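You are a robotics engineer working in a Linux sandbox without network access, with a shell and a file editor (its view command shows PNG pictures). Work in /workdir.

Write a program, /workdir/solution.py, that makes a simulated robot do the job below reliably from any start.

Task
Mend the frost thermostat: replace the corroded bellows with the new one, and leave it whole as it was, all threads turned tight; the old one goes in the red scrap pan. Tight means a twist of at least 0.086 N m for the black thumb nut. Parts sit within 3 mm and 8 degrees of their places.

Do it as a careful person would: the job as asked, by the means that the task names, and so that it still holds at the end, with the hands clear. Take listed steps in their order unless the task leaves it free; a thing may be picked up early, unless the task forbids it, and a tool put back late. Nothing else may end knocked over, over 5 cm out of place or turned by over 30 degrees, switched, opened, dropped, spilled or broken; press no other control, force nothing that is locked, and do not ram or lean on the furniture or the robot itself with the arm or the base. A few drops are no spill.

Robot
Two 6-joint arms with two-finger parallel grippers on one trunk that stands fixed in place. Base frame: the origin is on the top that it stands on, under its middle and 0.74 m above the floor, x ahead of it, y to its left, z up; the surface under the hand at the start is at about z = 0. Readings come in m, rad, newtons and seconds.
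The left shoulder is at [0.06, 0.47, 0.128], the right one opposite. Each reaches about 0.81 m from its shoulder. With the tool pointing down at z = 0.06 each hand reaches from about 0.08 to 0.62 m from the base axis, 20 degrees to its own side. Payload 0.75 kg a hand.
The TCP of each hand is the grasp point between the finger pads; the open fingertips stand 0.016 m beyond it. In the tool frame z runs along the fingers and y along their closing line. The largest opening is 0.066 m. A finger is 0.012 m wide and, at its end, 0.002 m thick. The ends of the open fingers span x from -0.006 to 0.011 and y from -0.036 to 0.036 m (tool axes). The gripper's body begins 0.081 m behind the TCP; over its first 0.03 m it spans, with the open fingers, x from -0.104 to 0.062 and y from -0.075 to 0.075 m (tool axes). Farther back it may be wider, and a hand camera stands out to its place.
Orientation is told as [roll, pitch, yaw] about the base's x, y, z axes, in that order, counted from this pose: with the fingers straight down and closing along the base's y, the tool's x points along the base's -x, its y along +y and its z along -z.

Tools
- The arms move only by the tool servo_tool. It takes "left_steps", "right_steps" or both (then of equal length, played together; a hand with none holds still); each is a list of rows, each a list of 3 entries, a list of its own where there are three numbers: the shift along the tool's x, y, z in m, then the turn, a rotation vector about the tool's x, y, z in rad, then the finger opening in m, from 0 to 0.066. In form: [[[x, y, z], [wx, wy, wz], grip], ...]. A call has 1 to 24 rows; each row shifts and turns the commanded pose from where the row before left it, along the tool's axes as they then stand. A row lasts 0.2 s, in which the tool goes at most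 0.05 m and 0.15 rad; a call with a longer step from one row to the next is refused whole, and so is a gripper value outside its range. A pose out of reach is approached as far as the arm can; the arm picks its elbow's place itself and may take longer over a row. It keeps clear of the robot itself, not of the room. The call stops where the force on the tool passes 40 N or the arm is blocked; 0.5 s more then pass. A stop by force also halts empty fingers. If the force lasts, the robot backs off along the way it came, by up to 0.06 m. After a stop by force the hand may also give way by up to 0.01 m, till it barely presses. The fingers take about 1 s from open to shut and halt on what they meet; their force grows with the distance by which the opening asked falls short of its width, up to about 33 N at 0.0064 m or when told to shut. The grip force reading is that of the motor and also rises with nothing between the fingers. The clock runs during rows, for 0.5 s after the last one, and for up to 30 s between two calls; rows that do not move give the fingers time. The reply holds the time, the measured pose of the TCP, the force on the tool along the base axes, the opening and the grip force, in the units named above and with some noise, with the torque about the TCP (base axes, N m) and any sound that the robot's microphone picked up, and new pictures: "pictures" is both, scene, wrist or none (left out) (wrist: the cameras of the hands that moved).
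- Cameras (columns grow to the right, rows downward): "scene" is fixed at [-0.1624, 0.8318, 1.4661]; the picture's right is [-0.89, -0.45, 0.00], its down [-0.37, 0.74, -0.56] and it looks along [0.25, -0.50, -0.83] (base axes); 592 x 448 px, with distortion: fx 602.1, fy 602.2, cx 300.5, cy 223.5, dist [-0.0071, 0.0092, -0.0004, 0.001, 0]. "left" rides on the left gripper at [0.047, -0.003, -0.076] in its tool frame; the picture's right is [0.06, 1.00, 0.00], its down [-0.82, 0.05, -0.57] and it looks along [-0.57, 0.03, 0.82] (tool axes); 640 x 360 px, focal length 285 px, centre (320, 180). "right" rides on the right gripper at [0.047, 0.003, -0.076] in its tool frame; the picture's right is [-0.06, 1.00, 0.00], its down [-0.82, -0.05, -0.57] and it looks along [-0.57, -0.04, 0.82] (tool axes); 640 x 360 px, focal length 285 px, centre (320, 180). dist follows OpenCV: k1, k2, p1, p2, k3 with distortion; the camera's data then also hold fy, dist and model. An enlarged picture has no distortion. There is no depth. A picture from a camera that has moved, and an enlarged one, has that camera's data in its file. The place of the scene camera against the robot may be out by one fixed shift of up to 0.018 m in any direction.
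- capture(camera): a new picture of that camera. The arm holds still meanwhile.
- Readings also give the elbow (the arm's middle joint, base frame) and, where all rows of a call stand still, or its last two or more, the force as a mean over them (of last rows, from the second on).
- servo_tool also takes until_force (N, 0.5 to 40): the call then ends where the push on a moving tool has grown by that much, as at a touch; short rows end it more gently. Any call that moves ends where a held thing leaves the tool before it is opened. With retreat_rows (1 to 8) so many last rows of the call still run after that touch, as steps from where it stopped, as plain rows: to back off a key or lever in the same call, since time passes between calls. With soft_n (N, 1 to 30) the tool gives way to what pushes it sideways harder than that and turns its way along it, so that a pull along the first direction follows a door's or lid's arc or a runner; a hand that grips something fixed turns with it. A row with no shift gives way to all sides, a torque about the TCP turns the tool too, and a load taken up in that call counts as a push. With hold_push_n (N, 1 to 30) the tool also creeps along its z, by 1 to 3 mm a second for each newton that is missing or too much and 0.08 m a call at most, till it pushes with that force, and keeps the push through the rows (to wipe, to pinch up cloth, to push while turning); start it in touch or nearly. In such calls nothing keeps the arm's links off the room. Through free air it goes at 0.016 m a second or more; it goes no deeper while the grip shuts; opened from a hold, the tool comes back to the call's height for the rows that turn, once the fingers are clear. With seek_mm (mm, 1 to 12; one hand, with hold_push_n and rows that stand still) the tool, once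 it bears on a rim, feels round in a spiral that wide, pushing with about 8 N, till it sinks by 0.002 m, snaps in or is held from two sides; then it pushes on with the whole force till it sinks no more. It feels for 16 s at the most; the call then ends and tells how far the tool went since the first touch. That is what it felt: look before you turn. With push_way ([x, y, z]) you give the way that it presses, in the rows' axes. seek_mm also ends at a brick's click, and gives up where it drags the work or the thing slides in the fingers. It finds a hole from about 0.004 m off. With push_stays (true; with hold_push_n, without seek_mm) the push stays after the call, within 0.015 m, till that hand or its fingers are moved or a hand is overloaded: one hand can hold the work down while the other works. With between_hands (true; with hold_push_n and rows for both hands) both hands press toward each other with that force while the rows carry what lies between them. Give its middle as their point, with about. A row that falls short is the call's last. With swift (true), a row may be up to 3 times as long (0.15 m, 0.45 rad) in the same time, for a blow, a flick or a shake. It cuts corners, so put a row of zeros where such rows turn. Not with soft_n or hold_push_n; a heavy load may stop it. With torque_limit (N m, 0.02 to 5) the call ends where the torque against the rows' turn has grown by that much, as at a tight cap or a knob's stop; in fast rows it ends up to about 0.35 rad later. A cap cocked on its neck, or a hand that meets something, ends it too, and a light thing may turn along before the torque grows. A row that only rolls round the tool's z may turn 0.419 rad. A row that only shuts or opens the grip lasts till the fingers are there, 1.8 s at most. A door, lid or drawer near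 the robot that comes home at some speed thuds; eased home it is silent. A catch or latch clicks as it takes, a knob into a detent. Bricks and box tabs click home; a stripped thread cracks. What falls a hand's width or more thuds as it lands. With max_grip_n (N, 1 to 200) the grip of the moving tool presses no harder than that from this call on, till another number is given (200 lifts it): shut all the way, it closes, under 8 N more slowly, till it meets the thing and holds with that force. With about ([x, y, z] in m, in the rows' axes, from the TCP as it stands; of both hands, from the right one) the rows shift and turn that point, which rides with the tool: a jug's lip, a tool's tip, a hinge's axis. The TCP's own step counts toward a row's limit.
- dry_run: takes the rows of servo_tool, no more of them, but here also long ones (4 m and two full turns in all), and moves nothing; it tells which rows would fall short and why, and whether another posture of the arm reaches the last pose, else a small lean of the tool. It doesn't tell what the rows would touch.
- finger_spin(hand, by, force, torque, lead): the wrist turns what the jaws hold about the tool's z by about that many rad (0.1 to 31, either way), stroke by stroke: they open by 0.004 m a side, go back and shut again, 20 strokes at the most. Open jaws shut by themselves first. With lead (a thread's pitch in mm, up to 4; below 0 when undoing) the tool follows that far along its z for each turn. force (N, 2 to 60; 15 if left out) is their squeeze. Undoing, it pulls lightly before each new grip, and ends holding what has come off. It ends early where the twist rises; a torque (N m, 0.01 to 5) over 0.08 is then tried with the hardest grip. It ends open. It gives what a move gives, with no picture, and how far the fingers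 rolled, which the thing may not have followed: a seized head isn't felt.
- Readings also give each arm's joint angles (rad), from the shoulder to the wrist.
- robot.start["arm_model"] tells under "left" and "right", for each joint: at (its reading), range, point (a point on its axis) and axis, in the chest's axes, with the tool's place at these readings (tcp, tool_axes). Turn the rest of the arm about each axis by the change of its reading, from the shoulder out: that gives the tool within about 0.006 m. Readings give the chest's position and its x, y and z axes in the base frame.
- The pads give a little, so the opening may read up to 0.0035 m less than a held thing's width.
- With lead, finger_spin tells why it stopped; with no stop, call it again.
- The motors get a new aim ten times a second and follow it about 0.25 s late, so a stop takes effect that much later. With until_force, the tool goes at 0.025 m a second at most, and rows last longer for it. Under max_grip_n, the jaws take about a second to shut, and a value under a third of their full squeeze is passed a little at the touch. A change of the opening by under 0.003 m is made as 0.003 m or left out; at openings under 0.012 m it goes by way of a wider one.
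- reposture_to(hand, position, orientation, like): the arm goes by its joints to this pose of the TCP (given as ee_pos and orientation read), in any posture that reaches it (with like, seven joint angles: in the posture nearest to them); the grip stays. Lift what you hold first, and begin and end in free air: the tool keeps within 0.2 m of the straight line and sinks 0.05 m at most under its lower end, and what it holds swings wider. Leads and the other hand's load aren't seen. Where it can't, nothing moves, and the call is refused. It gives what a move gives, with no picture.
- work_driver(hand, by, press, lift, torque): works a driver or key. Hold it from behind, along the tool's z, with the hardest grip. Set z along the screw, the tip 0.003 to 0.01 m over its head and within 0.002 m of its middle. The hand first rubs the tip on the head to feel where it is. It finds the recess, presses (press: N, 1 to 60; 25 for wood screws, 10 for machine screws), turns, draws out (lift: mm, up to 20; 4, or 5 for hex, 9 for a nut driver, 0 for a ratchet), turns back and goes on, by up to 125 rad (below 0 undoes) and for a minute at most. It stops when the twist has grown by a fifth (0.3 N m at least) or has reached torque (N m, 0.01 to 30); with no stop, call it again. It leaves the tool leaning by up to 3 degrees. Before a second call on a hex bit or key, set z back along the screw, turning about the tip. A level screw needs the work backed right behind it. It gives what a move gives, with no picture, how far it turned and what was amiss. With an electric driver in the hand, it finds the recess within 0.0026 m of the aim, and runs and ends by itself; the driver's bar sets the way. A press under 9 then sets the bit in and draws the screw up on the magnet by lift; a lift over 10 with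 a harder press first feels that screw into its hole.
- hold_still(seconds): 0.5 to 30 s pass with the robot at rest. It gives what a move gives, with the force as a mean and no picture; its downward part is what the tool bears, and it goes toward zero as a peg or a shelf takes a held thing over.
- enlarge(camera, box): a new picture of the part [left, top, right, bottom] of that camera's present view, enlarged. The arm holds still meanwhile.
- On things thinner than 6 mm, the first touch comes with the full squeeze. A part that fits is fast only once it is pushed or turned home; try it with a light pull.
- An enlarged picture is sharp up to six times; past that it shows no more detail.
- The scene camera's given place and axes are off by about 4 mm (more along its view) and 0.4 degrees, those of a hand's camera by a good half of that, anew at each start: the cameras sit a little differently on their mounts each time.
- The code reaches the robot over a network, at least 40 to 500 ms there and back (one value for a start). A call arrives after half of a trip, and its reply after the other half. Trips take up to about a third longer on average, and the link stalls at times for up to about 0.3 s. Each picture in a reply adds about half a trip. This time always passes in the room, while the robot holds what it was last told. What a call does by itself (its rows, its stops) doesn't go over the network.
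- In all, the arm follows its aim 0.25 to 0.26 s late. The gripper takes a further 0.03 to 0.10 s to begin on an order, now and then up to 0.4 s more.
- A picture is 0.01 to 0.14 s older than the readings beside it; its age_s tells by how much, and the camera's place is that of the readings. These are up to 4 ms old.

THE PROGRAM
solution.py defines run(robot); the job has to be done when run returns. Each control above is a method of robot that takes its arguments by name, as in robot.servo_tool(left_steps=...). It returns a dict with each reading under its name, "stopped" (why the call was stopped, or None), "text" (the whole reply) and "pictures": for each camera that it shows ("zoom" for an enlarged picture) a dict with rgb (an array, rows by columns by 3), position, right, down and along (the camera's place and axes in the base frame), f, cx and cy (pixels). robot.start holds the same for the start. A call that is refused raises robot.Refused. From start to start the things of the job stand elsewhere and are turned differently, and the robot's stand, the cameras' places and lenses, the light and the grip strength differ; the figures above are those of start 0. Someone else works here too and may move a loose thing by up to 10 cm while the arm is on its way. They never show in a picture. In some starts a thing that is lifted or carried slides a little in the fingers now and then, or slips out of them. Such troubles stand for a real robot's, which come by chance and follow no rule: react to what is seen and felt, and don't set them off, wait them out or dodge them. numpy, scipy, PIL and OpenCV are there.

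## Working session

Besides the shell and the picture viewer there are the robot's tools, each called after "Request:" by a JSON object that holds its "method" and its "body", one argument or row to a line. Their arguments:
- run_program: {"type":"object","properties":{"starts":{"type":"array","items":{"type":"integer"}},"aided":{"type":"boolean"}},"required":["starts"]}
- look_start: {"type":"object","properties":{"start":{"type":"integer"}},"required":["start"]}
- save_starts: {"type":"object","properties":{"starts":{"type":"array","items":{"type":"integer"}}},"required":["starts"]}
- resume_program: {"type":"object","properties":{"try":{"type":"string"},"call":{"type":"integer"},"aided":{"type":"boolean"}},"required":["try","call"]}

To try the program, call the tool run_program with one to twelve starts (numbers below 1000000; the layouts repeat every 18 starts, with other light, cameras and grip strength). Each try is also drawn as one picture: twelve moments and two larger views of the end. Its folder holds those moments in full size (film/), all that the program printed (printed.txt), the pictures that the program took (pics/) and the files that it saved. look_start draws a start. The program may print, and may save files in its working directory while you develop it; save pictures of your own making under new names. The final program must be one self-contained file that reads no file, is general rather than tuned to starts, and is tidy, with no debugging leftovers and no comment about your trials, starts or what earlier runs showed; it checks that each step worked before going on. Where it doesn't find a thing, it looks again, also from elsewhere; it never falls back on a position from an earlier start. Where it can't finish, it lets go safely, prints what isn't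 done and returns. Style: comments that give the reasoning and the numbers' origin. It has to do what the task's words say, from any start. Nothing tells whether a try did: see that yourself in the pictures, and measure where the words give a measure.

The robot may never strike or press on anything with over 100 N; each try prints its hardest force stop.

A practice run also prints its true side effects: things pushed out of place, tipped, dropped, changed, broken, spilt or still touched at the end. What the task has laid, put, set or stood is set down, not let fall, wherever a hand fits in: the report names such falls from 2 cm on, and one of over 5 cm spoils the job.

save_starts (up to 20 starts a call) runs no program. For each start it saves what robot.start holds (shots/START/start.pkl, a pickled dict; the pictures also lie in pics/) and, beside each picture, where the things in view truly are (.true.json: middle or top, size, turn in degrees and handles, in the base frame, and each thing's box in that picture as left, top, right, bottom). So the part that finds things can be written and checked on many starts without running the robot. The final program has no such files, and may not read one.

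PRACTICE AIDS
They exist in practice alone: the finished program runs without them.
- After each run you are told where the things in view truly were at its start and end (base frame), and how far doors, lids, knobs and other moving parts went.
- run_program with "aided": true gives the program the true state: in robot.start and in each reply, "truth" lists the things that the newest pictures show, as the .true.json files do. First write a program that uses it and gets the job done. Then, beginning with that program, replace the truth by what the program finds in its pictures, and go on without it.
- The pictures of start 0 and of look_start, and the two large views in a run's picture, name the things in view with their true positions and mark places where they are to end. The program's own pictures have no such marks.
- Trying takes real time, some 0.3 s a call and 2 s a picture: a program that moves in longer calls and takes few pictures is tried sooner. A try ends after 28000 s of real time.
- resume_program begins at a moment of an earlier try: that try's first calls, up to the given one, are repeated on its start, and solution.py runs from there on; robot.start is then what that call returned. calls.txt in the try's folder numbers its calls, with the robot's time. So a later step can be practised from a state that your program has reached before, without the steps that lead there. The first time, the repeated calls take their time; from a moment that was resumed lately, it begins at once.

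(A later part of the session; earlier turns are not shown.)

```bash
cd /workdir; cat src/20_vision.py src/25_parts.py
```

```text
# ---------------------------------------------------------------- shapes and how they look

# Each colour as the cameras mostly show it, and how far its three tones (see below) stray with the light.
COLOURS = dict(table=((82, 98, 68), (0.6, 0.09, 0.14)), black=((50, 46, 42), (0.4, 0.09, 0.12)),
               grey=((78, 73, 70), (0.35, 0.09, 0.12)), white=((205, 195, 175), (0.27, 0.11, 0.14)),
               red=((180, 42, 32), (0.6, 0.5, 0.4)), green=((45, 130, 52), (0.6, 0.35, 0.2)),
               brass=((195, 145, 48), (0.45, 0.2, 0.25)), rust=((85, 64, 42), (0.4, 0.16, 0.16)),
               jet=((20, 19, 17), (0.3, 0.09, 0.12)), printed=((225, 218, 205), (0.25, 0.11, 0.14)))
NAMES = list(COLOURS)
TABLE, GREEN, PRINTED = NAMES.index("table"), NAMES.index("green"), NAMES.index("printed")
DULL = len(NAMES)        # mirrors its surroundings or hardly shows: it hides things but gives no edges


def tone(rgb):
    """Brightness and two hues, on a log scale so that shade only shifts the first."""
    r, g, b = np.moveaxis(np.log(np.asarray(rgb, np.float32) + 20), -1, 0)
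    return np.stack([(r + g + b) / 3, 1.6 * (r - g), b - (r + g) / 2], -1)


TONES = np.vstack([tone([rgb for rgb, _ in COLOURS.values()]), np.zeros(3)])


class Solid:
    """An upright box or cylinder between two corners (given in mm)."""

    def __init__(self, is_round, colour, low, high):
        self.is_round, self.colour = is_round, NAMES.index(colour) if colour else DULL
        self.low, self.high = np.array(low) * MM, np.array(high) * MM
        self.middle, self.half = (self.low + self.high) / 2, (self.high - self.low) / 2

    def hit(self, eye, rays):
        """How far along each ray it is met (inf if never), and on which face."""
        a, b = (self.low - eye) / rays, (self.high - eye) / rays
        near, far = np.minimum(a, b), np.maximum(a, b)
        if self.is_round:
            c = eye[:2] - self.middle[:2]
            A, B = (rays[:, :2] ** 2).sum(1), rays[:, :2] @ c
            root = np.sqrt(np.maximum(B * B - A * (c @ c - self.half[0] ** 2), 0))
            near[:, :2], far[:, :2] = ((-B - root) / A)[:, None], ((-B + root) / A)[:, None]
        depth = near.max(1)
        return np.where((depth < far.min(1)) & (depth > 0), depth, np.inf), near.argmax(1)

    def outline(self, eye, step):
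        """Points along every line that may show as an edge, each with the line's direction."""
        lines, parts = [], []
        if self.is_round:
            radius, to_eye = self.half[0], eye[:2] - self.middle[:2]
            turns = np.linspace(0, 2 * np.pi, max(10, int(2 * np.pi * radius / step)), endpoint=False)
            ring = np.c_[np.cos(turns), np.sin(turns), 0 * turns]
            for z in (1, -1) if self.half[2] > 0.2 * MM else (1,):
                parts.append(np.c_[self.middle + (ring + [0, 0, z]) * self.half, np.cross([0, 0, 1], ring)])
            if norm(to_eye) > radius:
                for turn in np.arctan2(to_eye[1], to_eye[0]) + np.array([1, -1]) * np.arccos(radius / norm(to_eye)):
                    lines.append(([np.cos(turn), np.sin(turn), 0], 2))
        else:
            lines = [(np.roll([0, u, v], axis), axis) for axis in range(3) for u in (-1, 1) for v in (-1, 1)]
        for centre, axis in lines:
            count, along = int(2 * self.half[axis] / step), np.eye(3)[axis]
            spread = (2 * np.arange(count)[:, None] + 1) / max(count, 1) - 1
            parts.append(np.c_[self.middle + (centre + spread * along) * self.half, np.tile(along, (count, 1))])
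        return np.vstack(parts)

    def distance(self, points):
        out = np.abs(points - self.middle)
        if self.is_round:
            out = np.stack([np.hypot(out[..., 0], out[..., 1]), out[..., 2]], -1) - self.half[1:]
        else:
            out = out - self.half
        return np.linalg.norm(np.maximum(out, 0), axis=-1) + np.minimum(out.max(-1), 0)


def box(colour, x0, x1, y0, y1, z0, z1):
    return Solid(False, colour, (x0, y0, z0), (x1, y1, z1))


def disc(colour, radius, z0, z1, x=0.0, y=0.0):
    return Solid(True, colour, (x - radius, y - radius, z0), (x + radius, y + radius, z1))


def cast(shapes, rays):
    """Depth, colour and face number of what rays from the origin meet among (solids, pose) pairs."""
    depth, colour, face = np.full(len(rays), np.inf), np.zeros(len(rays), int), np.full(len(rays), -1)
    length = (rays ** 2).sum(1)
    for i, (solids, T) in enumerate(shapes):
        eye, turned = inv(T)[:3, 3], rays @ T[:3, :3] + 1e-12
        for k, solid in enumerate(solids):
            way = solid.middle - eye
            near = np.flatnonzero((turned @ way) ** 2 >= (way @ way - solid.half @ solid.half) * length)
            if len(near):
                here, side = solid.hit(eye, turned[near])
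                nearer = here < depth[near]
                near = near[nearer]
                depth[near], colour[near], face[near] = here[nearer], solid.colour, 4 * (100 * i + k) + side[nearer]
    return depth, colour, face


def twisted(T, twist):
    """A pose after a small shift and turn along its own axes."""
    return T @ pose(rot(twist[3:]), twist[:3])


class Picture:
    def __init__(self, data):
        rgb, self.f = data["rgb"], data["f"]
        self.centre = np.array([data["cx"], data["cy"]]) - 0.5       # pixel 0 covers 0 to 1
        if "dist" in data:
            K = np.array([[self.f, 0, self.centre[0]], [0, self.f, self.centre[1]], [0, 0, 1]])
            rgb = cv2.undistort(rgb, K, np.asarray(data["dist"], float))
        self.rgb, self.size = rgb, np.array(rgb.shape[1::-1])
        self.tone = tone(cv2.GaussianBlur(rgb.astype(np.float32), (0, 0), 0.6))
        self.hidden = np.zeros(rgb.shape[:2], np.uint8)
        axes = np.c_[data["right"], data["down"], data["along"]]
        self.told = pose(Rotation.from_matrix(axes).as_matrix(), data["position"])

    def pixels(self, points):
        return points[..., :2] / np.maximum(points[..., 2:], 1e-3) * self.f + self.centre

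    def rays(self, pixels):
        return np.c_[(pixels - self.centre) / self.f, np.ones(len(pixels))]

    def hide(self, points):
        """Leave out what lies behind the hull of these points (camera axes)."""
        cv2.fillConvexPoly(self.hidden, cv2.convexHull(self.pixels(points).clip(-5000, 5000).astype(np.int32)), 1)

    def shows(self, pixels):
        u, v = np.moveaxis(np.clip(pixels, 0, self.size - 1).astype(int), -1, 0)
        return ((pixels > 3) & (pixels < self.size - 4)).all(-1) & (self.hidden[v, u] == 0)

    @cached_property
    def likeness(self):
        """For each pixel and colour, 0 to 1: how well they agree. The green top shows the camera's colour cast."""
        tones = self.tone[self.hidden == 0]
        top = tones[(np.abs(tones - TONES[TABLE]) < [0.6, 0.18, 0.2]).all(1)]
        cast_off = (np.median(top, 0) - TONES[TABLE]) * [0.5, 1, 1] if len(top) > 5000 else 0
        layers = [1 / (1 + (((self.tone - cast_off - middle) / spread) ** 2).sum(-1) ** 2 / 25)
                  for middle, (_, spread) in zip(TONES, COLOURS.values())]
        # Unlike a white wall, printed paper has strokes on it.
        kernel = np.ones((17, 17))
        paper = cv2.morphologyEx(layers[PRINTED], cv2.MORPH_CLOSE, kernel) * (self.hidden == 0)
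        strokes = (cv2.morphologyEx(self.tone[..., 0], cv2.MORPH_BLACKHAT, kernel) > 0.2) * (paper > 0.5)
        layers[PRINTED] = paper * np.minimum(cv2.blur(np.float32(strokes), (41, 41)) / 0.08, 1)
        return np.float32(layers + [0 * layers[0]]) * (self.hidden == 0)

    def edges(self, shapes, index):
        """The visible edge points of one shape: place on it, pixel, normal, and the step in tone to expect."""
        solids, T = shapes[index]
        eye = inv(T)[:3, 3]
        step = 3.5 * norm(eye) / self.f
        found = [(k, solid.outline(eye, step)[:0 if solid.colour == DULL else None]) for k, solid in enumerate(solids)]
        lines = np.vstack([points for _, points in found])
        owner = 100 * index + np.concatenate([np.full(len(points), k) for k, points in found])
        seen = apply(T, lines[:, :3])
        at = self.pixels(seen)
        along = (self.pixels(apply(T, lines[:, :3] + 1e-4 * lines[:, 3:])) - at) / 1e-4
        length = np.linalg.norm(along, axis=1)
        keep = (seen[:, 2] > 0.02) & self.shows(at) & (length * seen[:, 2] > 0.3 * self.f)
        points, at, owner, seen = lines[keep, :3], at[keep], owner[keep], seen[keep]
        normal = along[keep, ::-1] * [-1, 1] / length[keep, None]
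        depth, colour, face = (a.reshape(4, -1) for a in cast(
            shapes, self.rays(np.vstack([at + k * normal for k in (-0.1, 0.1, -1.8, 1.8)]))))
        keep = ((depth[:2].min(0) > seen[:, 2] - 0.8 * MM) & (face[0] != face[1]) & (face[:2] // 4 == owner).any(0)
                & (colour[:2] == colour[2:]).all(0))
        # Where a mirroring face borders on a coloured one, the edge shows but its step is unknown.
        contrast = (TONES[colour[1]] - TONES[colour[0]]) * (colour[:2] != DULL).all(0)[:, None]
        return points[keep], at[keep], normal[keep], contrast[keep]

    def profiles(self, at, normal, contrast, reach):
        """How strongly the expected step shows across each edge, at every half pixel up to reach."""
        steps = np.arange(-reach - 1, reach + 1.1, 0.5)
        line = at[:, None] + normal[:, None] * steps[:, None]
        tones = 0
        for k in (-1.2, 0, 1.2):
            grid = (line + k * (normal[:, ::-1] * [1, -1])[:, None]).astype(np.float32)
            tones = tones + cv2.remap(self.tone, grid, None, cv2.INTER_LINEAR, borderMode=cv2.BORDER_REPLICATE) / 3
        change, size = tones[:, 4:] - tones[:, :-4], np.linalg.norm(contrast, axis=1)[:, None]
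        # Shade and gloss can turn a step in brightness round; the step in hue remains.
        signed = np.maximum(*(np.einsum("nsc,nc->ns", change, way / np.maximum(np.linalg.norm(way, axis=1), 0.3)[:, None])
                              for way in (contrast, contrast * [0, 1, 1])))
        return steps[2:-2], np.maximum(np.where(size > 0.2, signed, 0.4 * np.linalg.norm(change, axis=2)), 0)

    def slopes(self, T, points, normal):
        """How many pixels each edge moves along its normal for a twist of the shape."""
        seen = apply(T, points)
        across = np.c_[normal, -(normal * seen[:, :2]).sum(1) / seen[:, 2]] * self.f / seen[:, 2:] @ T[:3, :3]
        return np.c_[across, np.cross(points, across)]


def best_on_grid(J, doubt, steps, strength):
    """Try all values of the three twists that move the edges most, so that no near-by edge misleads the fit."""
    root = np.linalg.cholesky(doubt)
    power, ways = np.linalg.eigh(root.T @ J.T @ J @ root / len(J))
    ranges = [np.linspace(-3.2, 3.2, 2 * min(int(2.2 * np.sqrt(max(p, 0))), 13) + 1) for p in power[-3:]]
    grid = np.stack(np.meshgrid(*[r if len(r) > 1 else [0.0] for r in ranges]), -1).reshape(-1, 3)
    twists = grid @ (root @ ways[:, -3:]).T
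    some = np.arange(0, len(J), 1 + len(J) // 200)
    value = cv2.blur(cv2.dilate(strength[some], np.ones((1, 3))), (3, 1))
    index = np.clip((twists @ J[some].T - steps[0]) * 2 + 0.5, 0, len(steps) - 1).astype(int)
    return twists[np.argmax(value[np.arange(len(some)), index].mean(1) - 0.002 * (grid ** 2).sum(1))]


def agreement(normals, found, unseen):
    """The share of the edges that were found, in the direction where it is worst; it is `unseen` where there are none.

    Something that has slid along its length still matches with its long sides; this does not let it pass.
    """
    everything = normals.T @ normals + 4 * np.eye(2)
    return float(np.linalg.eigvals(np.linalg.solve(everything, normals.T * found @ normals + 4 * unseen * np.eye(2))).real.min())


def track(picture, shapes, count, doubt, unseen):
    """Fit the first count shapes to the picture; the others only hide them.

    Returns their twists, the information that the picture gives on these, and how well each
    shape and then all of them together agree with the picture.
    """
    twist, prior, reach = np.zeros(6 * count), np.linalg.inv(doubt), None
    for _ in range(3):
        now = [(solids, twisted(T, twist[6 * i:6 * i + 6]) if i < count else T) for i, (solids, T) in enumerate(shapes)]
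        found = [picture.edges(now, i) for i in range(count)]
        owner = np.concatenate([np.full(len(edges[0]), i) for i, edges in enumerate(found)])
        if len(owner) < 8:
            return 0 * twist, 0 * doubt, np.full(count + 1, unseen)
        J = block_diag(*[picture.slopes(now[i][1], found[i][0], found[i][2]) for i in range(count)])
        first = reach is None
        reach = int(np.clip(2 + 4 * np.sqrt((J @ doubt * J).sum(1).mean()), 3, 40)) if first else max(2, min(reach // 2, 5))
        _, at, normal, contrast = (np.vstack(column) for column in zip(*found))
        steps, step = picture.profiles(at, normal, contrast, reach)
        strength = step ** 2 / (step ** 2 + 0.1 ** 2) * np.sqrt(np.minimum(step / 0.6, 1))
        change = best_on_grid(J, doubt, steps, strength.astype(np.float32)) if first and reach > 4 else 0 * twist
        left, middle, right = step[:, :-2], step[:, 1:-1], step[:, 2:]
        places = steps[1:-1] + np.clip(0.25 * (left - right) / np.minimum(left - 2 * middle + right, -1e-9), -0.25, 0.25)
        strength = strength[:, 1:-1] * ((middle >= left) & (middle > right))
        rows, sure = np.arange(len(J)), np.linalg.norm(contrast, axis=1) > 0.2
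        for width in np.geomspace(min(0.6 * reach, 2.5), 0.8, 4):
            likely = strength * np.exp(-0.5 * ((places - (J @ change)[:, None]) / width) ** 2)
            best = likely.argmax(1)
            weight = likely[rows, best] / (likely[rows, best] + 0.1)
            weighted = J.T * weight * np.where(sure, 1, 0.3) / (2 * width) ** 2    # neighbours share their errors
            information = weighted @ J
            change = np.linalg.solve(information + prior, weighted @ places[rows, best] - prior @ twist)
        twist = twist + change
    picture.last = found, places[rows, best] - J @ change, weight * np.where(sure, 1, 0.3), J  # DEV
    sets = [sure & (owner == i) for i in range(count)] + [sure]
    return twist, information, np.array([agreement(normal[chosen], weight[chosen] > 0.45, unseen) for chosen in sets])


def surface(shapes, xy, side=1):
    """The height (-1 where there is none) and the colour of the shapes' top at these places; with side -1, their depth from below."""
    eye = pose(rot([np.pi * (side > 0), 0, 0]), (0, 0, 100.0 * side))       # from this far the rays are all but parallel
    rays = apply(inv(eye), np.c_[xy.reshape(-1, 2), np.zeros(xy.size // 2)])
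    depth, colour, _ = cast([(solids, inv(eye) @ T) for solids, T in shapes], rays / rays[:, 2:])
    return np.where(np.isfinite(depth), 100.0 - depth, -1).reshape(xy.shape[:-1]), colour.reshape(xy.shape[:-1])


def pattern(shapes, size):
    """Points on top of the shapes with their colours, and a ring round them at the heights of their underside and top."""
    grid = np.arange(-8.5, 9) * size / 14
    xy = np.stack(np.meshgrid(grid, grid), -1)
    shapes = [([solid for solid in solids if solid.colour != DULL], T) for solids, T in shapes]
    (top, colour), (minus_bottom, _) = surface(shapes, xy), surface(shapes, xy, -1)
    rim, minus_foot = cv2.dilate(top, np.ones((3, 3))), cv2.dilate(minus_bottom, np.ones((3, 3)))
    inside, ring = top > -1, (top == -1) & (rim > -1)
    return np.c_[xy[inside], top[inside]], colour[inside], np.c_[xy[ring], -minus_foot[ring]], np.c_[xy[ring], rim[ring]]


def vote(views, shapes, size, centre, radius, ground, turns, allowed):
    """Search round centre for where the colours in (picture, camera pose) views fit the shapes, at so many turns.

    They rest on the table or on top of the ground shapes.
    Returns the best few as (fit, pose); each plain view adds about 0.8 to the fit.
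    """
    top, colour, low_ring, high_ring = pattern(shapes, size)
    main = np.bincount(colour).argmax()
    share = 1 / np.sqrt(np.bincount(colour)[colour])      # a small patch of another colour tells much
    normal = np.r_[-np.linalg.lstsq(top[:, :2] - top[:, :2].mean(0), top[:, 2], rcond=None)[0], 1]
    normal, maps = normal / norm(normal), []
    for picture, _ in views:
        like, visible = picture.likeness, picture.hidden == 0
        maps.append((np.pad(like - like[TABLE] - 0.15 * visible, ((0, 0), (1, 1), (1, 1))),
                     np.pad(np.maximum(like[TABLE], like[GREEN] * (main != GREEN)) - like[main] - 0.4 * visible, 1)))

    def on_ground(places):
        return np.c_[places, np.maximum(surface(ground, places[:, :2])[0], 0)]

    def placed(places, points):
        x, y, yaw, z = places.T[..., None]
        return np.stack([x + np.cos(yaw) * points[:, 0] - np.sin(yaw) * points[:, 1],
                         y + np.sin(yaw) * points[:, 0] + np.cos(yaw) * points[:, 1], z + points[:, 2]], -1)

    def lookup(picture, C, points):
        u, v = np.moveaxis(np.clip(picture.pixels(apply(inv(C), points)) + 1.5, 0, picture.size + 1).astype(int), -1, 0)
        return v, u

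    def fit(places, some=slice(None)):
        places = on_ground(places)
        tops, *rings = (placed(places, points[some]) for points in (top, low_ring, high_ring))
        middle, tip = np.moveaxis(placed(places, top.mean(0) + [0 * normal, normal]), 1, 0)
        total = 0
        for (picture, C), (inside, around) in zip(views, maps):
            # Seen edge on, a face would fit into any sliver of its colour.
            squarely = ((tip - middle) * (C[:3, 3] - middle)).sum(1) / np.linalg.norm(C[:3, 3] - middle, axis=1)
            total += np.clip(squarely / 0.6, 0, 1) * (inside[(colour[some], *lookup(picture, C, tops))] @ share[some] / share[some].sum()
                                                      + 0.6 * np.maximum(*(around[lookup(picture, C, ring)] for ring in rings)).mean(1))
        return total

    def grid(reach, step, angles):
        line = np.arange(-np.floor(reach / step), np.floor(reach / step) + 1) * step
        return np.stack(np.meshgrid(line, line, np.unique(angles)), -1).reshape(-1, 3)

    step, turn = min(size / 7, 0.03), 2 * np.pi / turns
    places = grid(radius, step, np.arange(turns) * turn) + np.r_[centre, 0]
    places = places[(np.hypot(*(places[:, :2] - centre).T) < radius) & allowed(places)]
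    scores = np.concatenate([fit(part, slice(0, None, 3)) for part in np.array_split(places, 1 + len(places) // 4000)])
    results = []
    for _ in range(5):
        best = places[scores.argmax()]
        scores[(np.hypot(*(places - best)[:, :2].T) < 0.3 * size) & (np.abs(wrap(places[:, 2] - best[2], np.pi / 2)) < 25 * DEG)] = -np.inf
        for fine in (3, 8):
            near = best + grid(2.01 / fine * step, step / fine, np.arange(-2, 3) * turn / fine * (turns > 1))
            near_scores = fit(near)
            best = near[np.argmax(near_scores - 0.01 * np.hypot(*(near - best)[:, :2].T) / size)]
        results.append((near_scores.max(), flat(*on_ground(best[None])[0])))
    return sorted(results, key=lambda result: -result[0])


# ---------------------------------------------------------------- the things of the job
# Sizes in mm, fitted to close pictures of each part. A part's origin is the middle of its underside.

STUDS = (-30, 46)        # along the plate; the terminal block is at its -x end
PITCH, THREAD = 0.8 * MM, 6.05      # an M5 thread; turns from tight to free
AXIS = 8                 # bellows, spindle and knob stand here
PLATE = ([box("black", -61.35, 61.35, -27.55, 27.55, 0.3, 10.3), box("white", -51.75, -38.05, -16.85, 16.85, 10.3, 22)]
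         + [disc("grey", 2.5, 22, 22.8, -45, y) for y in (-11, 0, 11)]
         + [solid for x in STUDS for solid in (disc(None, 4.65, 10.3, 32.8, x), disc("white", 4.65, 32.8, 33, x),
                                               disc("white", 2.55, 33, 47.3, x))])
BRIDGE = ([box(None, -47, 47, -12.1, 12.1, 0, 7.8), box("white", -47, 47, -12.1, 12.1, 7.8, 8),
           box("red", -11.75, 11.75, -10.65, 10.65, 8, 15), disc("brass", 5.05, 15, 19.1), disc("brass", 3.1, 19.1, 33.7)]
          + [disc("black", 2.85, 8, 8.05, x - AXIS) for x in STUDS]
          + [box("brass", x - 2.5, x + 2.5, -15.4, 15.4, 12, 12.3) for x in (-6.15, 6.15)])
NUT = [disc("jet", 7.6, 0.3, 9.6)]
NEW_BELLOWS = [disc("brass", 19, 6, 19.1), disc("brass", 3.75, 19.1, 20.8), disc(None, 8, 0, 6)]
OLD_BELLOWS = [disc("rust", 19, 6, 19.1), disc(None, 8, 0, 6)]
COVER = [box("white", -61.8, 61.8, -27.9, 27.9, 0, 47), disc("black", 4.5, 47, 47.05, AXIS)]
KNOB = [disc("grey", 21.8, 0, 2.2), disc("grey", 15.3, 2.2, 18.5), disc("white", 12, 18.5, 19)]
TRAY_FLOOR = 4


def tray(colour, x, y, height, wall=6):
    return [box(colour, -x, x, -y, y, 0, TRAY_FLOOR), box(colour, -x, x, -y, wall - y, 0, height),
            box(colour, -x, x, y - wall, y, 0, height), box(colour, -x, wall - x, -y, y, 0, height),
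            box(colour, x - wall, x, -y, y, 0, height)]


SPARES_TRAY, SCRAP_PAN = tray("green", 65, 55, 24), tray("red", 70, 60, 30)
# The leaflet is an A3 card that leans back on a prop; its origin is under the card's middle.
CARD, CARD_PLACE = [box("printed", -210, 210, 0, 2, 0, 297)], pose(rot([-26.5 * DEG, 0, 0]), (0, -66 * MM, 0))
PROP = [box(None, -210, 210, 20, 130, 0, 150)]
# The robot's own middle post, which leans back from a round foot at the origin.
POST_FOOT = [disc(None, 46, 0, 45), disc(None, 42, 45, 75), disc(None, 32, 75, 115)]
POST, POST_PLACE = [disc(None, 23, 0, 650)], pose(rot([0, -17.5 * DEG, 0]), (0, 0, 0.08))
```

```bash
cd /workdir; cat src/30_world.py src/40_plan.py
```

```text
# ---------------------------------------------------------------- what is where

def spread(sideways, up, tilt, turn):
    """Standard deviations (mm, mm, degrees, degrees) as a covariance of the six errors of a pose."""
    return np.diag(np.array([sideways * MM, sideways * MM, up * MM, tilt * DEG, tilt * DEG, turn * DEG]) ** 2)


STANDING, FITTED, RIGID = spread(0, 0.3, 0.15, 0), spread(0.3, 0.3, 0.4, 0.5), spread(0, 0, 0, 0)
# Between flat pads a thing can slide two ways and pivot one way; tool axes, about the pads' middle.
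PLAY, PADS = np.diag(np.array([0.5 * MM, 0.12 * MM, 0.5 * MM, 0.25 * DEG, 0.7 * DEG, 0.3 * DEG]) ** 2), shift(2, 0, 11)
# What the models' own faults leave, however many edges are seen. The rims of trays and cards are easily mixed up.
SHARP, ROUGH = spread(0.12, 0.12, 0.15, 0.15), spread(7, 7, 3, 3)

# The hand, in mm along the tool's axes, measured in pictures. A finger widens and thickens from its tip.
TIP, TIP_X = 17, (-2.2, 8.1)
HAND = np.array([(x, y, -86, 16) for x in (-8, 10) for y in np.linspace(-62, 62, 7)]            # rail
                + [(30, 0, -88, 16), (48, 0, -88, 17)]                                          # camera
                + [(x, y, -124, 30) for x in (-88, -55) for y in (-8, 8)]                       # bracket
                + [(0, 0, z, 38) for z in (-125, -165, -205)]) * MM


def finger(side, opening):
    """Points on the skin of one finger."""
    return np.array([(x, side * (opening / 2 / MM + y), TIP - 72 * part)
                     for part in (0, 0.08, 0.18, 0.3, 0.45, 0.62, 0.8, 1.0, 1.2)
                     for x in np.linspace(TIP_X[0] - 20 * min(part, 1), TIP_X[1] + 25 * min(part, 1), 3)
                     for y in (0, 2 + 20 * part)]) * MM


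def spheres(arm, q, opening):
    """The arm at angles q as rows of x, y, z and radius."""
    T, joints, _ = arm.kin.chain(q + arm.offset)
    skin = np.vstack([finger(side, opening) for side in (-1, 1)])
    links = np.vstack([np.linspace(joints[1], joints[2], 6), np.linspace(joints[2], joints[4], 7)[1:]])
    return np.vstack([np.c_[apply(T, skin), np.zeros(len(skin))], np.c_[apply(T, HAND[:, :3]), HAND[:, 3]],
                      np.c_[links, [0.06] + [0.045] * 4 + [0.06] + [0.045] * 6]])


def apart(balls, others):
    """The least gap between two arms' spheres, less a margin; the fingers are better known than the rest."""
    radii = balls[:, 3:] + others[:, 3]
    return (cdist(balls[:, :3], others[:, :3]) - radii - np.where(radii > 0, 12, 5) * MM).min()


class Thing:
    """Something that stands on the table or rides on its parent, which is another thing or an arm."""

    def __init__(self, name, solids=(), grip=None, margin=0.0, clear=0, is_round=False, look_alike=360, home=None, topples=()):
        self.name, self.solids, self.grip, self.margin, self.is_round = name, solids, grip, margin * MM, is_round
        self.parent, self.local, self.loose = None, None, True
        self.clear, self.look_alike, self.home = clear, look_alike, home
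        if solids:
            self.skin = np.vstack([solid.outline(np.array([0, 0, 9.0]), 8 * MM)[:, :3] for solid in solids])
            self.size, self.extent = np.ptp(self.skin[:, :2], axis=0).max(), np.linalg.norm(self.skin, axis=1).max()
            self.rests = [np.eye(4)] + [self.resting(rot(np.array(turn) * DEG)) for turn in topples]

    def resting(self, R):
        """Its pose when it is turned by R and rests on the origin."""
        skin = self.skin @ R.T
        return pose(R, -np.r_[(skin.min(0) + skin.max(0))[:2] / 2, skin[:, 2].min()])

    @property
    def T(self):
        return self.local if self.parent is None else self.parent.T @ self.local

    @property
    def root(self):
        """The thing or arm that carries it all."""
        return self if self.parent is None else getattr(self.parent, "root", self.parent)

    def correct(self, error):
        if self.local is not None:
            self.local = twisted(self.local, error)


class World:
    """Keeps the poses of arms, cameras and things in one Kalman filter.

    The hands' readings are some degrees off, so what counts is a thing's pose against the hand, and
    each picture corrects both.
    """

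    def __init__(self, robot, things):
        start = robot.start
        self.robot, self.all_things = robot, things
        self.landmark = things[0]        # the parts have their homes on it, and its many edges help any picture that shows it
        self.arms = [Arm(robot, name, start, start["arm_model"][name]) for name in ("left", "right")]
        self.scene = Thing("scene")
        for arm, other in zip(self.arms, self.arms[::-1]):
            arm.other, arm.camera = other, Thing(arm.name)
        self.nodes = self.arms + [arm.camera for arm in self.arms] + [self.scene] + things
        self.P = np.zeros((6 * len(self.nodes),) * 2)
        # The doubts of cameras and joints follow what the robot's description says of their errors.
        self.put(self.scene, None, Picture(start["pictures"]["scene"]).told, spread(10, 10, 0.4, 0.4))
        for arm in self.arms:
            self.put(arm.camera, arm, inv(arm.T) @ Picture(start["pictures"][arm.name]).told, spread(2, 3.5, 0.25, 0.25))
            self.loosen(arm, np.diag(np.array([0.6, 0.6, 0.6, 1.8, 1.8, 1.8]) * DEG) ** 2)

    @property
    def things(self):
        return [thing for thing in self.all_things if thing.root in self.arms or thing.root.local is not None]

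    def family(self, thing):
        return [thing] + [member for child in self.all_things if child.parent is thing for member in self.family(child)]

    def slot(self, node):
        return slice(6 * self.nodes.index(node), 6 * self.nodes.index(node) + 6)

    def loosen(self, node, doubt):
        self.P[self.slot(node), self.slot(node)] += doubt

    def put(self, thing, parent, local, doubt):
        thing.parent, thing.local = parent, local
        self.P[self.slot(thing)] = self.P[:, self.slot(thing)] = 0
        self.loosen(thing, doubt)

    def slope(self, node):
        """How the errors of all poses and joints add up to a twist of this node along its own axes."""
        slope = np.zeros((6, len(self.P)))
        if node in self.arms:
            T, J = node.kin.jacobian(node.q + node.offset)
            slope[:, self.slot(node)] = block_diag(T[:3, :3].T, T[:3, :3].T) @ J
            return slope
        slope[:, self.slot(node)] = np.eye(6)
        return slope if node.parent is None else slope + adjoint(inv(node.local)) @ self.slope(node.parent)

    def picture(self, camera, zoom_on=None):
        """A new picture with the arms masked out; enlarged on the given points, if any."""
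        C, arm = inv(camera.T), camera.parent
        if zoom_on is None:
            picture = Picture(self.robot.capture(camera=camera.name)["pictures"][camera.name])
        else:
            whole = Picture(self.robot.start["pictures"][camera.name])
            at = whole.pixels(apply(C, zoom_on))
            half = whole.size / 2 * np.clip(((np.ptp(at, axis=0) + 40) / whole.size).max(), 0.3, 0.99)
            middle = np.clip((at.min(0) + at.max(0)) / 2, half, whole.size - half)
            window = [int(edge) for edge in np.r_[middle - half, middle + half]]
            picture = Picture(self.robot.enlarge(camera=camera.name, box=window)["pictures"]["zoom"])
        picture.camera = camera
        for other in self.arms:
            hulls = [apply(other.T, finger(side, other.width)[:, None] + CUBE * [2.5, 1.5, 2] * MM).reshape(-1, 3) for side in (-1, 1)]
            if other is not arm:
                hulls += [ball[:3] + CUBE * (0.8 * ball[3] + 5 * MM) for ball in spheres(other, other.q, other.width) if ball[3]]
            for hull in hulls:
                if apply(C, hull)[:, 2].min() > 0:
                    picture.hide(apply(C, hull))
        if arm:
            # The gears give with posture and load, so the joints' offsets wander as the arm moves.
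            turned = np.abs(arm.q - arm.seen_at)
            wander = 0.02 + 0.06 * min(norm(turned[:5]), 1) + 0.08 * np.minimum(10 * turned, 1) * [0.3, 0.3, 0.3, 1, 1, 1.5]
            self.loosen(arm, np.diag(wander * DEG) ** 2)
            arm.seen_at = arm.q
        return picture

    def observe(self, picture, group, need=0.6, unseen=0.3):
        """Fit a group of things to the picture, and learn from it if they agree well enough. Returns how well each does."""
        camera, others = picture.camera, [thing for thing in self.things if thing not in group]
        for again in (True, False):
            C = camera.T
            G = np.vstack([self.slope(thing) - adjoint(inv(thing.T) @ C) @ self.slope(camera) for thing in group])
            # Distance is judged by size, and sizes are known to some thousandths.
            depth = np.concatenate([np.r_[0.004 * (inv(thing.T) @ C)[:3, 3], 0, 0, 0] for thing in group])
            doubt = G @ self.P @ G.T + np.outer(depth, depth) + block_diag(*[ROUGH if thing.margin else SHARP for thing in group])
            twist, information, shares = track(picture, [(thing.solids, inv(C) @ thing.T) for thing in group + others], len(group), doubt, unseen)
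            if shares[-1] < need:
                return shares
            gain = self.P @ G.T
            for node, error in zip(self.nodes, (gain @ np.linalg.solve(doubt, twist)).reshape(-1, 6)):
                node.correct(error)
            # A large correction is only roughly linear: fit once more from there.
            if not again or norm(twist[:3]) < 4 * MM and norm(twist[3:6]) < 2 * DEG:
                self.P -= gain @ np.linalg.solve(np.eye(len(doubt)) + information @ doubt, information) @ gain.T
                self.P = (self.P + self.P.T) / 2
                return shares

    def candidates(self, thing, pictures, centre, radius, rest=np.eye(4), allowed=lambda places: True):
        """Where the colours of these pictures together would have a thing lie in this resting pose, as (fit, pose)."""
        family = self.family(thing)
        shapes = [(member.solids, rest @ self.within(thing, member)) for member in family]
        size = np.ptp(np.vstack([apply(T, member.skin) for member, (_, T) in zip(family, shapes)])[:, :2], axis=0).max()
        ground = [(other.solids, other.T) for other in self.things if thing.grip and other not in family and other.root not in self.arms]
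        turns = 24 if not thing.is_round else 1 if abs(rest[2, 2]) > 0.99 else 12
        return [(fit, T @ rest) for fit, T in vote([(picture, picture.camera.T) for picture in pictures],
                                                   shapes, size, centre, radius, ground, turns, allowed)]

    def within(self, thing, member):
        return np.eye(4) if member is thing else self.within(thing, member.parent) @ member.local

    def guesses(self, thing, picture, centre, radius, fallen, last):
        """Poses that a thing may have in a picture, as (bonus, pose, doubt)."""
        for twin in self.things:
            if twin.solids is thing.solids and twin is not thing:
                picture.hide(apply(inv(picture.camera.T) @ twin.T, 1.2 * twin.skin))
        slack = 0.05 * thing.size / MM
        if fallen:
            yield 0.1, last, STANDING + spread(4, 0, 0, 4)
        if fallen and thing.home is not None:
            yield 0.1, raised(self.landmark.T @ thing.home, 2), spread(2, 4, 3, 3)
        for rest in thing.rests if fallen else thing.rests[:1]:
            A = adjoint(inv(rest))
            for fit, T in self.candidates(thing, [picture], centre, radius, rest):
                doubt = STANDING + spread(slack, min(0.4 * (T - rest)[2, 3] / MM, 3), 0, 4 if rest is thing.rests[0] else 8)
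                # Colours tell little of which way round a box stands; its edges do.
                for turn in range(0, 360, thing.look_alike) if fit > 0.4 else ():
                    turned = T @ flat(0, 0, turn * DEG)
                    # Where they do not either, it is likeliest to have turned least.
                    yield 0.2 * fit + (0.01 * np.cos(yaw_of(inv(last) @ turned)) if fallen else 0), turned, A @ doubt @ A.T
                # What has fallen may also lean on something.
                for lean in CUBE[::2] * [14, 14, 0] if fallen and fit > 0.3 and rest is thing.rests[0] else ():
                    yield 0.2 * fit - 0.12, raised(T, slack) @ pose(rot(lean * DEG * min(0.04 / thing.size, 1))), spread(slack, 4, 8, 6)

    def locate(self, thing, pictures, centre, radius, fallen=False, enlarge=False):
        """Search the pictures for a thing within radius of centre. An enlarged picture can bear out a weak find."""
        before, last, trials = (thing.parent, thing.local, STANDING), thing.T, []
        for picture in pictures:
            for bonus, T, doubt in self.guesses(thing, picture, centre, radius, fallen, last):
                self.put(thing, None, T, doubt)
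                trials.append((self.observe(picture, self.family(thing), need=2)[-1], bonus, T, doubt, picture))
        share, _, T, doubt, picture = max(trials, key=lambda trial: trial[0] + trial[1], default=(0,) * 5)
        if share > (0.55 if enlarge else 0.72):
            self.put(thing, None, T, doubt + adjoint(inv(pose(T[:3, :3]))) @ spread(25, 0, 0, 4) @ adjoint(inv(pose(T[:3, :3]))).T)
            found = self.observe(picture, self.family(thing), 0.5)[-1] > (0.5 if enlarge else 0.6)
            if found and enlarge:
                self.loosen(thing, doubt)
                found = self.observe(self.picture(picture.camera, apply(thing.T, thing.skin)), self.family(thing), 0.68)[-1] > 0.68
            if found:
                return True
        self.put(thing, *before)
        return False


# ---------------------------------------------------------------- where a hand can go

def hand_turn(azimuth, tilt):
    """The camera looks towards azimuth; a positive tilt points the fingers that way too."""
    return rot([0, 0, azimuth]) @ rot([0, -tilt, 0]) @ FINGERS_DOWN


class Grip:
    """How a part is taken by two sides: the fingertips end `low` mm above its origin and come from `rise` mm higher.

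    A part that has toppled is taken from wherever the hand can come, with the pads `middle` mm above its origin.
    """

    def __init__(self, width, low, rise, force, azimuths=range(0, 360, 15), tilts=(0, 12, 24, 36, -12), places=(0,), pad=2.5, middle=None):
        self.width, self.rise, self.force, self.poses, self.steep = width * MM, rise, force, [], []
        self.opening, self.give = min((width + 15) * MM, OPEN), 0.0
        for azimuth in azimuths:
            for tilt in tilts:
                for x in places:
                    R = hand_turn(azimuth * DEG, tilt * DEG)
                    place = [x, 0, 0] - R @ [pad, 0, 11]
                    place[2] = low - min(R[2] @ [corner, 0, TIP] for corner in TIP_X)
                    # An upright hand in the middle of the part holds it best.
                    self.poses.append(((tilt / 30) ** 2 + ((x - places[0]) / 15) ** 2, pose(R, place * MM)))
            for tilt in (*range(52, 181, 13), *range(-52, -180, -13)) if middle else ():
                R = hand_turn(azimuth * DEG, tilt * DEG)
                self.steep.append((3 + abs(tilt) / 8, pose(R, ([0, 0, middle] - R @ [3, 0, TIP - 1 - width / 5]) * MM)))

    @cached_property
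    def narrow(self):
        """The same for a part that lies close to something: barely open, also off its middle or higher up, and with less margin."""
        grip = copy(self)
        grip.opening, grip.give = self.width + 6 * MM, 4 * MM
        grip.poses, grip.steep = ([(cost + abs(x) / 4 + back / 4, G @ shift(x, 0, -back)) for cost, G in poses for x in (0, 3, -3) for back in backs]
                                  for poses, backs in ((self.poses, (0, self.width / MM / 6)), (self.steep, (0,))))
        return grip


class Planner(World):
    def __init__(self, robot, things):
        super().__init__(robot, things)
        for arm in self.arms:
            # An idle hand waits beside its own foot, higher than anything on the table. From there it can look all round.
            x, y, _ = arm.kin.points[1]
            arm.lookouts = [arm.reach(pose(hand_turn(-np.sign(y) * azimuth * DEG, tilt * DEG), (x + 0.14, y - np.sign(y) * 0.13, 0.33)))
                            for azimuth, tilt in ((75, 15), (80, 36), (30, 30), (80, -5), (125, 25))]
            arm.rest = arm.lookouts[0]
            arm.resting = spheres(arm, arm.rest, OPEN)
        self.under_hands = [arm.T[:2, 3] for arm in self.arms]

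    def gaps(self, arm, angles, opening, loaded=False, planning=False):
        """The arm's least gap at any of these angles: to the table, to the other arm and to each thing, less their margins.

        A plan may count on the other arm going to rest first, unless that holds something.
        """
        balls = [spheres(arm, q, opening) for q in angles]
        for thing in self.things:
            if loaded and thing.root is arm:
                skin = apply(inv(arm.T) @ thing.T, thing.skin)
                balls += [np.c_[apply(arm.kin.forward(q + arm.offset), skin), np.zeros(len(skin))] for q in angles]
        balls = np.vstack(balls)
        centres, radii = balls[:, :3], balls[:, 3]
        other = arm.other.resting if planning and arm.other.opening > 0 else spheres(arm.other, arm.other.q, arm.other.width)
        gaps = [(centres[:, 2] - radii).min(), apart(balls, other)]
        for thing in self.things:
            local = apply(inv(thing.T), centres)
            near = (np.linalg.norm(local, axis=1) - radii < thing.extent + 0.04) & (thing.root is not arm)
            gaps.append(min((solid.distance(local[near]) - radii[near]).min(initial=1) for solid in thing.solids) - thing.margin
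                        if near.any() else 1)
        return np.array(gaps)

    def strain(self, arm, T, opening, rise, give=0.0):
        """How awkward it is to come down on pose T from `rise` mm above: about 0 to 3, or inf if it cannot be done."""
        angles = [arm.reach(raised(T, rise)) if T[2, 2] < -0.65 else None]
        angles += [None if angles[0] is None else arm.reach(T)]
        if angles[1] is None or abs(angles[0][5] - angles[1][5]) > 1:
            return np.inf
        gaps = self.gaps(arm, angles + [np.mean(angles, 0)], opening, planning=True)
        if (gaps + np.minimum([0, 0] + [thing.margin for thing in self.things], give)).min() < 0:
            return np.inf
        stretch, q = norm(arm.kin.to_wrist(raised(T, rise))), angles[1]
        return (0.7 * (np.maximum(1 - gaps / (15 * MM), 0) ** 2).sum() + (max(stretch - 0.5, 0) / 0.1) ** 3
                + (T[2, 1] / 0.15) ** 2 + 0.3 * q[3] ** 2 + (q[5] / 3) ** 4 + 0.03 * q[5] ** 2 + 2 * max(0.9 - q[4], 0))

    def holds(self, thing, grip, arms=None):
        """The workable ways to take a thing where it is, best first, as (cost, arm, hand pose on the thing)."""
        poses = grip.poses + (grip.steep if tilt_of(thing.T) > 20 * DEG else [])
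        ways = [(cost + self.strain(arm, thing.T @ G, grip.opening, grip.rise, grip.give), arm, G)
                for arm in arms or self.arms for cost, G in poses]
        return sorted((way for way in ways if way[0] < np.inf), key=lambda way: way[0])

    def two_holds(self, lower, upper, grip, pull, spare):
        """The best way to hold the lower thing with one hand and then bring the other down on the upper: cost, arm and both poses.

        The hands are to pull the lower thing up against the upper with `pull` newtons. For that the soft joints must
        aim centimetres beyond, and the robot takes no aims at which its hands would meet: these should keep `spare` apart.
        """
        def stages(arm, T, width, force):
            q = arm.reach(T)
            return [spheres(arm, q, width)] + [spheres(arm, arm.loaded(q, [0, 0, part * force]), width) for part in (0.3, 0.65, 1)]

        best = (np.inf, None, None, None)
        for arm in self.arms:
            seconds = [(cost, G, np.vstack([spheres(second, second.reach(raised(upper.T @ G, mm)), grip.opening) for mm in (0, grip.rise)]),
                        stages(second, upper.T @ G, grip.width, -pull)) for cost, second, G in self.holds(upper, grip, [arm.other])]
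            for first_cost, _, H in self.holds(lower, lower.grip, [arm]):
                first = stages(arm, lower.T @ H, lower.grip.width, pull)
                for cost, G, coming, second in seconds:
                    room = apart(coming, first[0]) if first_cost + cost < best[0] else 0
                    if room > 0:
                        lack = max(spare - min(map(apart, first, second)), 0)
                        cost += first_cost + 3 * max(1 - room / (12 * MM), 0) ** 2 + (lack / (10 * MM)) ** 2
                        best = min(best, (cost, arm, H, G), key=lambda way: way[0])
        return best

    def roll_range(self, arm, T, opening):
        """The longest clear stretch of the last joint's turn (clockwise) with the hand upright at T, as its two ends."""
        q = arm.reach(T)
        best, run = [], []
        for roll in np.linspace(*(arm.kin.limits[5] + [0.25, -0.25]), 35) if q is not None else ():
            clear = self.gaps(arm, [np.r_[q[:5], arm.kin.roll_sign * roll]], opening, planning=True).min() >= 0
            run = run + [roll] if clear else []
            best = max(best, run, key=len)
        return (best[0], best[-1]) if best else (0.0, 0.0)

    def best_goal(self, arm, thing, G, goals):
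        """The cost and the pose of the best of these goals for a thing that is held by G."""
        return min(((self.strain(arm, goal @ G, thing.grip.opening, thing.grip.rise), goal) for goal in goals), key=lambda way: way[0])

    def room_at(self, thing, T):
        """The gap that a thing would leave to the others if it stood on the table at T."""
        points = apply(T, thing.skin[::1 + len(thing.skin) // 60] * [1, 1, 0] + [0, 0, 5 * MM])
        return min((solid.distance(apply(inv(other.T), points)).min() - other.margin for other in self.things
                    if other.root not in self.arms and other not in self.family(thing)
                    and norm(other.T[:2, 3] - T[:2, 3]) < other.extent + thing.size + 0.05 for solid in other.solids), default=1)

    def free_spots(self, thing, near, room):
        """Places on the bare table for a thing, nearest first, with room for fingers round it."""
        # It is certain that there is table only under the hands at the start, under what stands on it, and between these.
        feet = [apply(other.T, other.skin)[:, :2] for other in self.things if other.parent is None]
        hull = cv2.convexHull(np.float32(np.vstack(feet + self.under_hands + [arm.kin.points[1, :2] + 0.07 * CUBE[:, :2] for arm in self.arms])))
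        line = np.arange(-0.36, 0.361, 0.015)
        spots = np.stack(np.meshgrid(line, line), -1).reshape(-1, 2)
        for spot in spots[np.argsort(np.hypot(*spots.T))] + near:
            if (cv2.pointPolygonTest(hull, tuple(spot), True) > 0.25 * thing.size
                    and all(norm(spot - arm.kin.points[1, :2]) > 0.14 + thing.size / 2 for arm in self.arms)):
                for turn in (0,) if thing.is_round else (0, 45, -45, 90, -90):
                    T = flat(*spot, yaw_of(thing.T) + turn * DEG)
                    if self.room_at(thing, T) > room:
                        yield T

    def route(self, arm, goal):
        """Angles that lead up, across and down to the goal angles, as low as is clear: what slips then falls least."""
        def at_level(q, level):
            T = arm.kin.forward(q + arm.offset)
            T[2, 3] = max(T[2, 3], level)
            way = arm.kin.to_wrist(T)
            T[:2, 3] -= way[:2] * max(0, 1 - np.sqrt(max(STRETCH ** 2 - way[2] ** 2, 0)) / norm(way[:2]))
            return arm.angles_for(T, q)

        def gaps(*stations):
            angles = [q for a, b in zip(stations, stations[1:])
                      for q in np.linspace(a, b, 2 + int((np.abs(b - a) * [30, 30, 25, 12, 12, 7]).max()))]
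            return self.gaps(arm, angles, max(arm.width, arm.opening), True)

        # Margins already cover the tall things; over the rest keep room for the sag of the arm.
        tight = np.minimum(np.minimum(gaps(arm.q, arm.q), gaps(goal, goal)), 0) - 1 * MM
        roomy = np.where([0, 1] + [thing.margin > 5 * MM for thing in self.things], tight, 13 * MM)

        def over(start, end, detour):
            for level in (0, 0.05, 0.07, 0.09, 0.11, 0.135, 0.16, 0.2, 0.25, 0.32):
                a, b = at_level(start, level), at_level(end, level)
                if (gaps(arm.q, start, a) >= tight).all() and (gaps(b, end, goal) >= tight).all():
                    middles = [[], [np.r_[a[:5], b[5]]], [np.r_[b[:5], a[5]]]]
                    if detour:
                        middles = [[np.r_[(part * arm.rest + (1 - part) * q)[:5], roll] for q in (a, b)]
                                   for part in (0.25, 0.6, 1.0) for roll in ((a[5] + b[5]) / 2, a[5], b[5])]
                    yield from ([start, a, *middle, b, end] for middle in middles if (gaps(a, *middle, b) >= roomy).all())

        def sidesteps(q):
            """Where something hangs over the hand, it has to go sideways first; its own side is the likeliest."""
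            T = arm.kin.forward(q + arm.offset)
            home = -arm.kin.to_wrist(T) * [1, 1, 0]
            return [arm.angles_for(pose(None, rot([0, 0, turn * DEG]) @ home * 0.07 / norm(home) + [0, 0, 8 * MM]) @ T, q)
                    for turn in (0, 50, -50, 100, -100)]

        ends = [(arm.q, goal)] + [pair for a, b in zip(sidesteps(arm.q), sidesteps(goal)) for pair in ((a, goal), (arm.q, b), (a, b))]
        for start, end in ends:
            for detour in (False, True):
                for stations in over(start, end, detour):
                    return [q for q, before in zip(stations, [arm.q] + stations) if min(norm(q - before), norm(q - goal)) > 0.02] + [goal]
        raise Trouble("there is no clear way for the %s arm" % arm.name)

    def viewpoints(self, arm, point, distance):
        """Angles from which the hand's camera has the point well in view, beyond the fingers; best first."""
        views = []
        for tilt in (0, 20, 40):
            for azimuth in range(0, 360, 30):
                R = hand_turn(azimuth * DEG, tilt * DEG)
                T = pose(R, point - R @ (arm.camera.local[:3, 3] + distance * rot([0, -16 * DEG, 0])[:, 2]))
                views.append((self.strain(arm, T, OPEN, 1) + tilt / 30, T))
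        return [(cost, T) for cost, T in sorted(views, key=lambda view: view[0]) if cost < np.inf]
```

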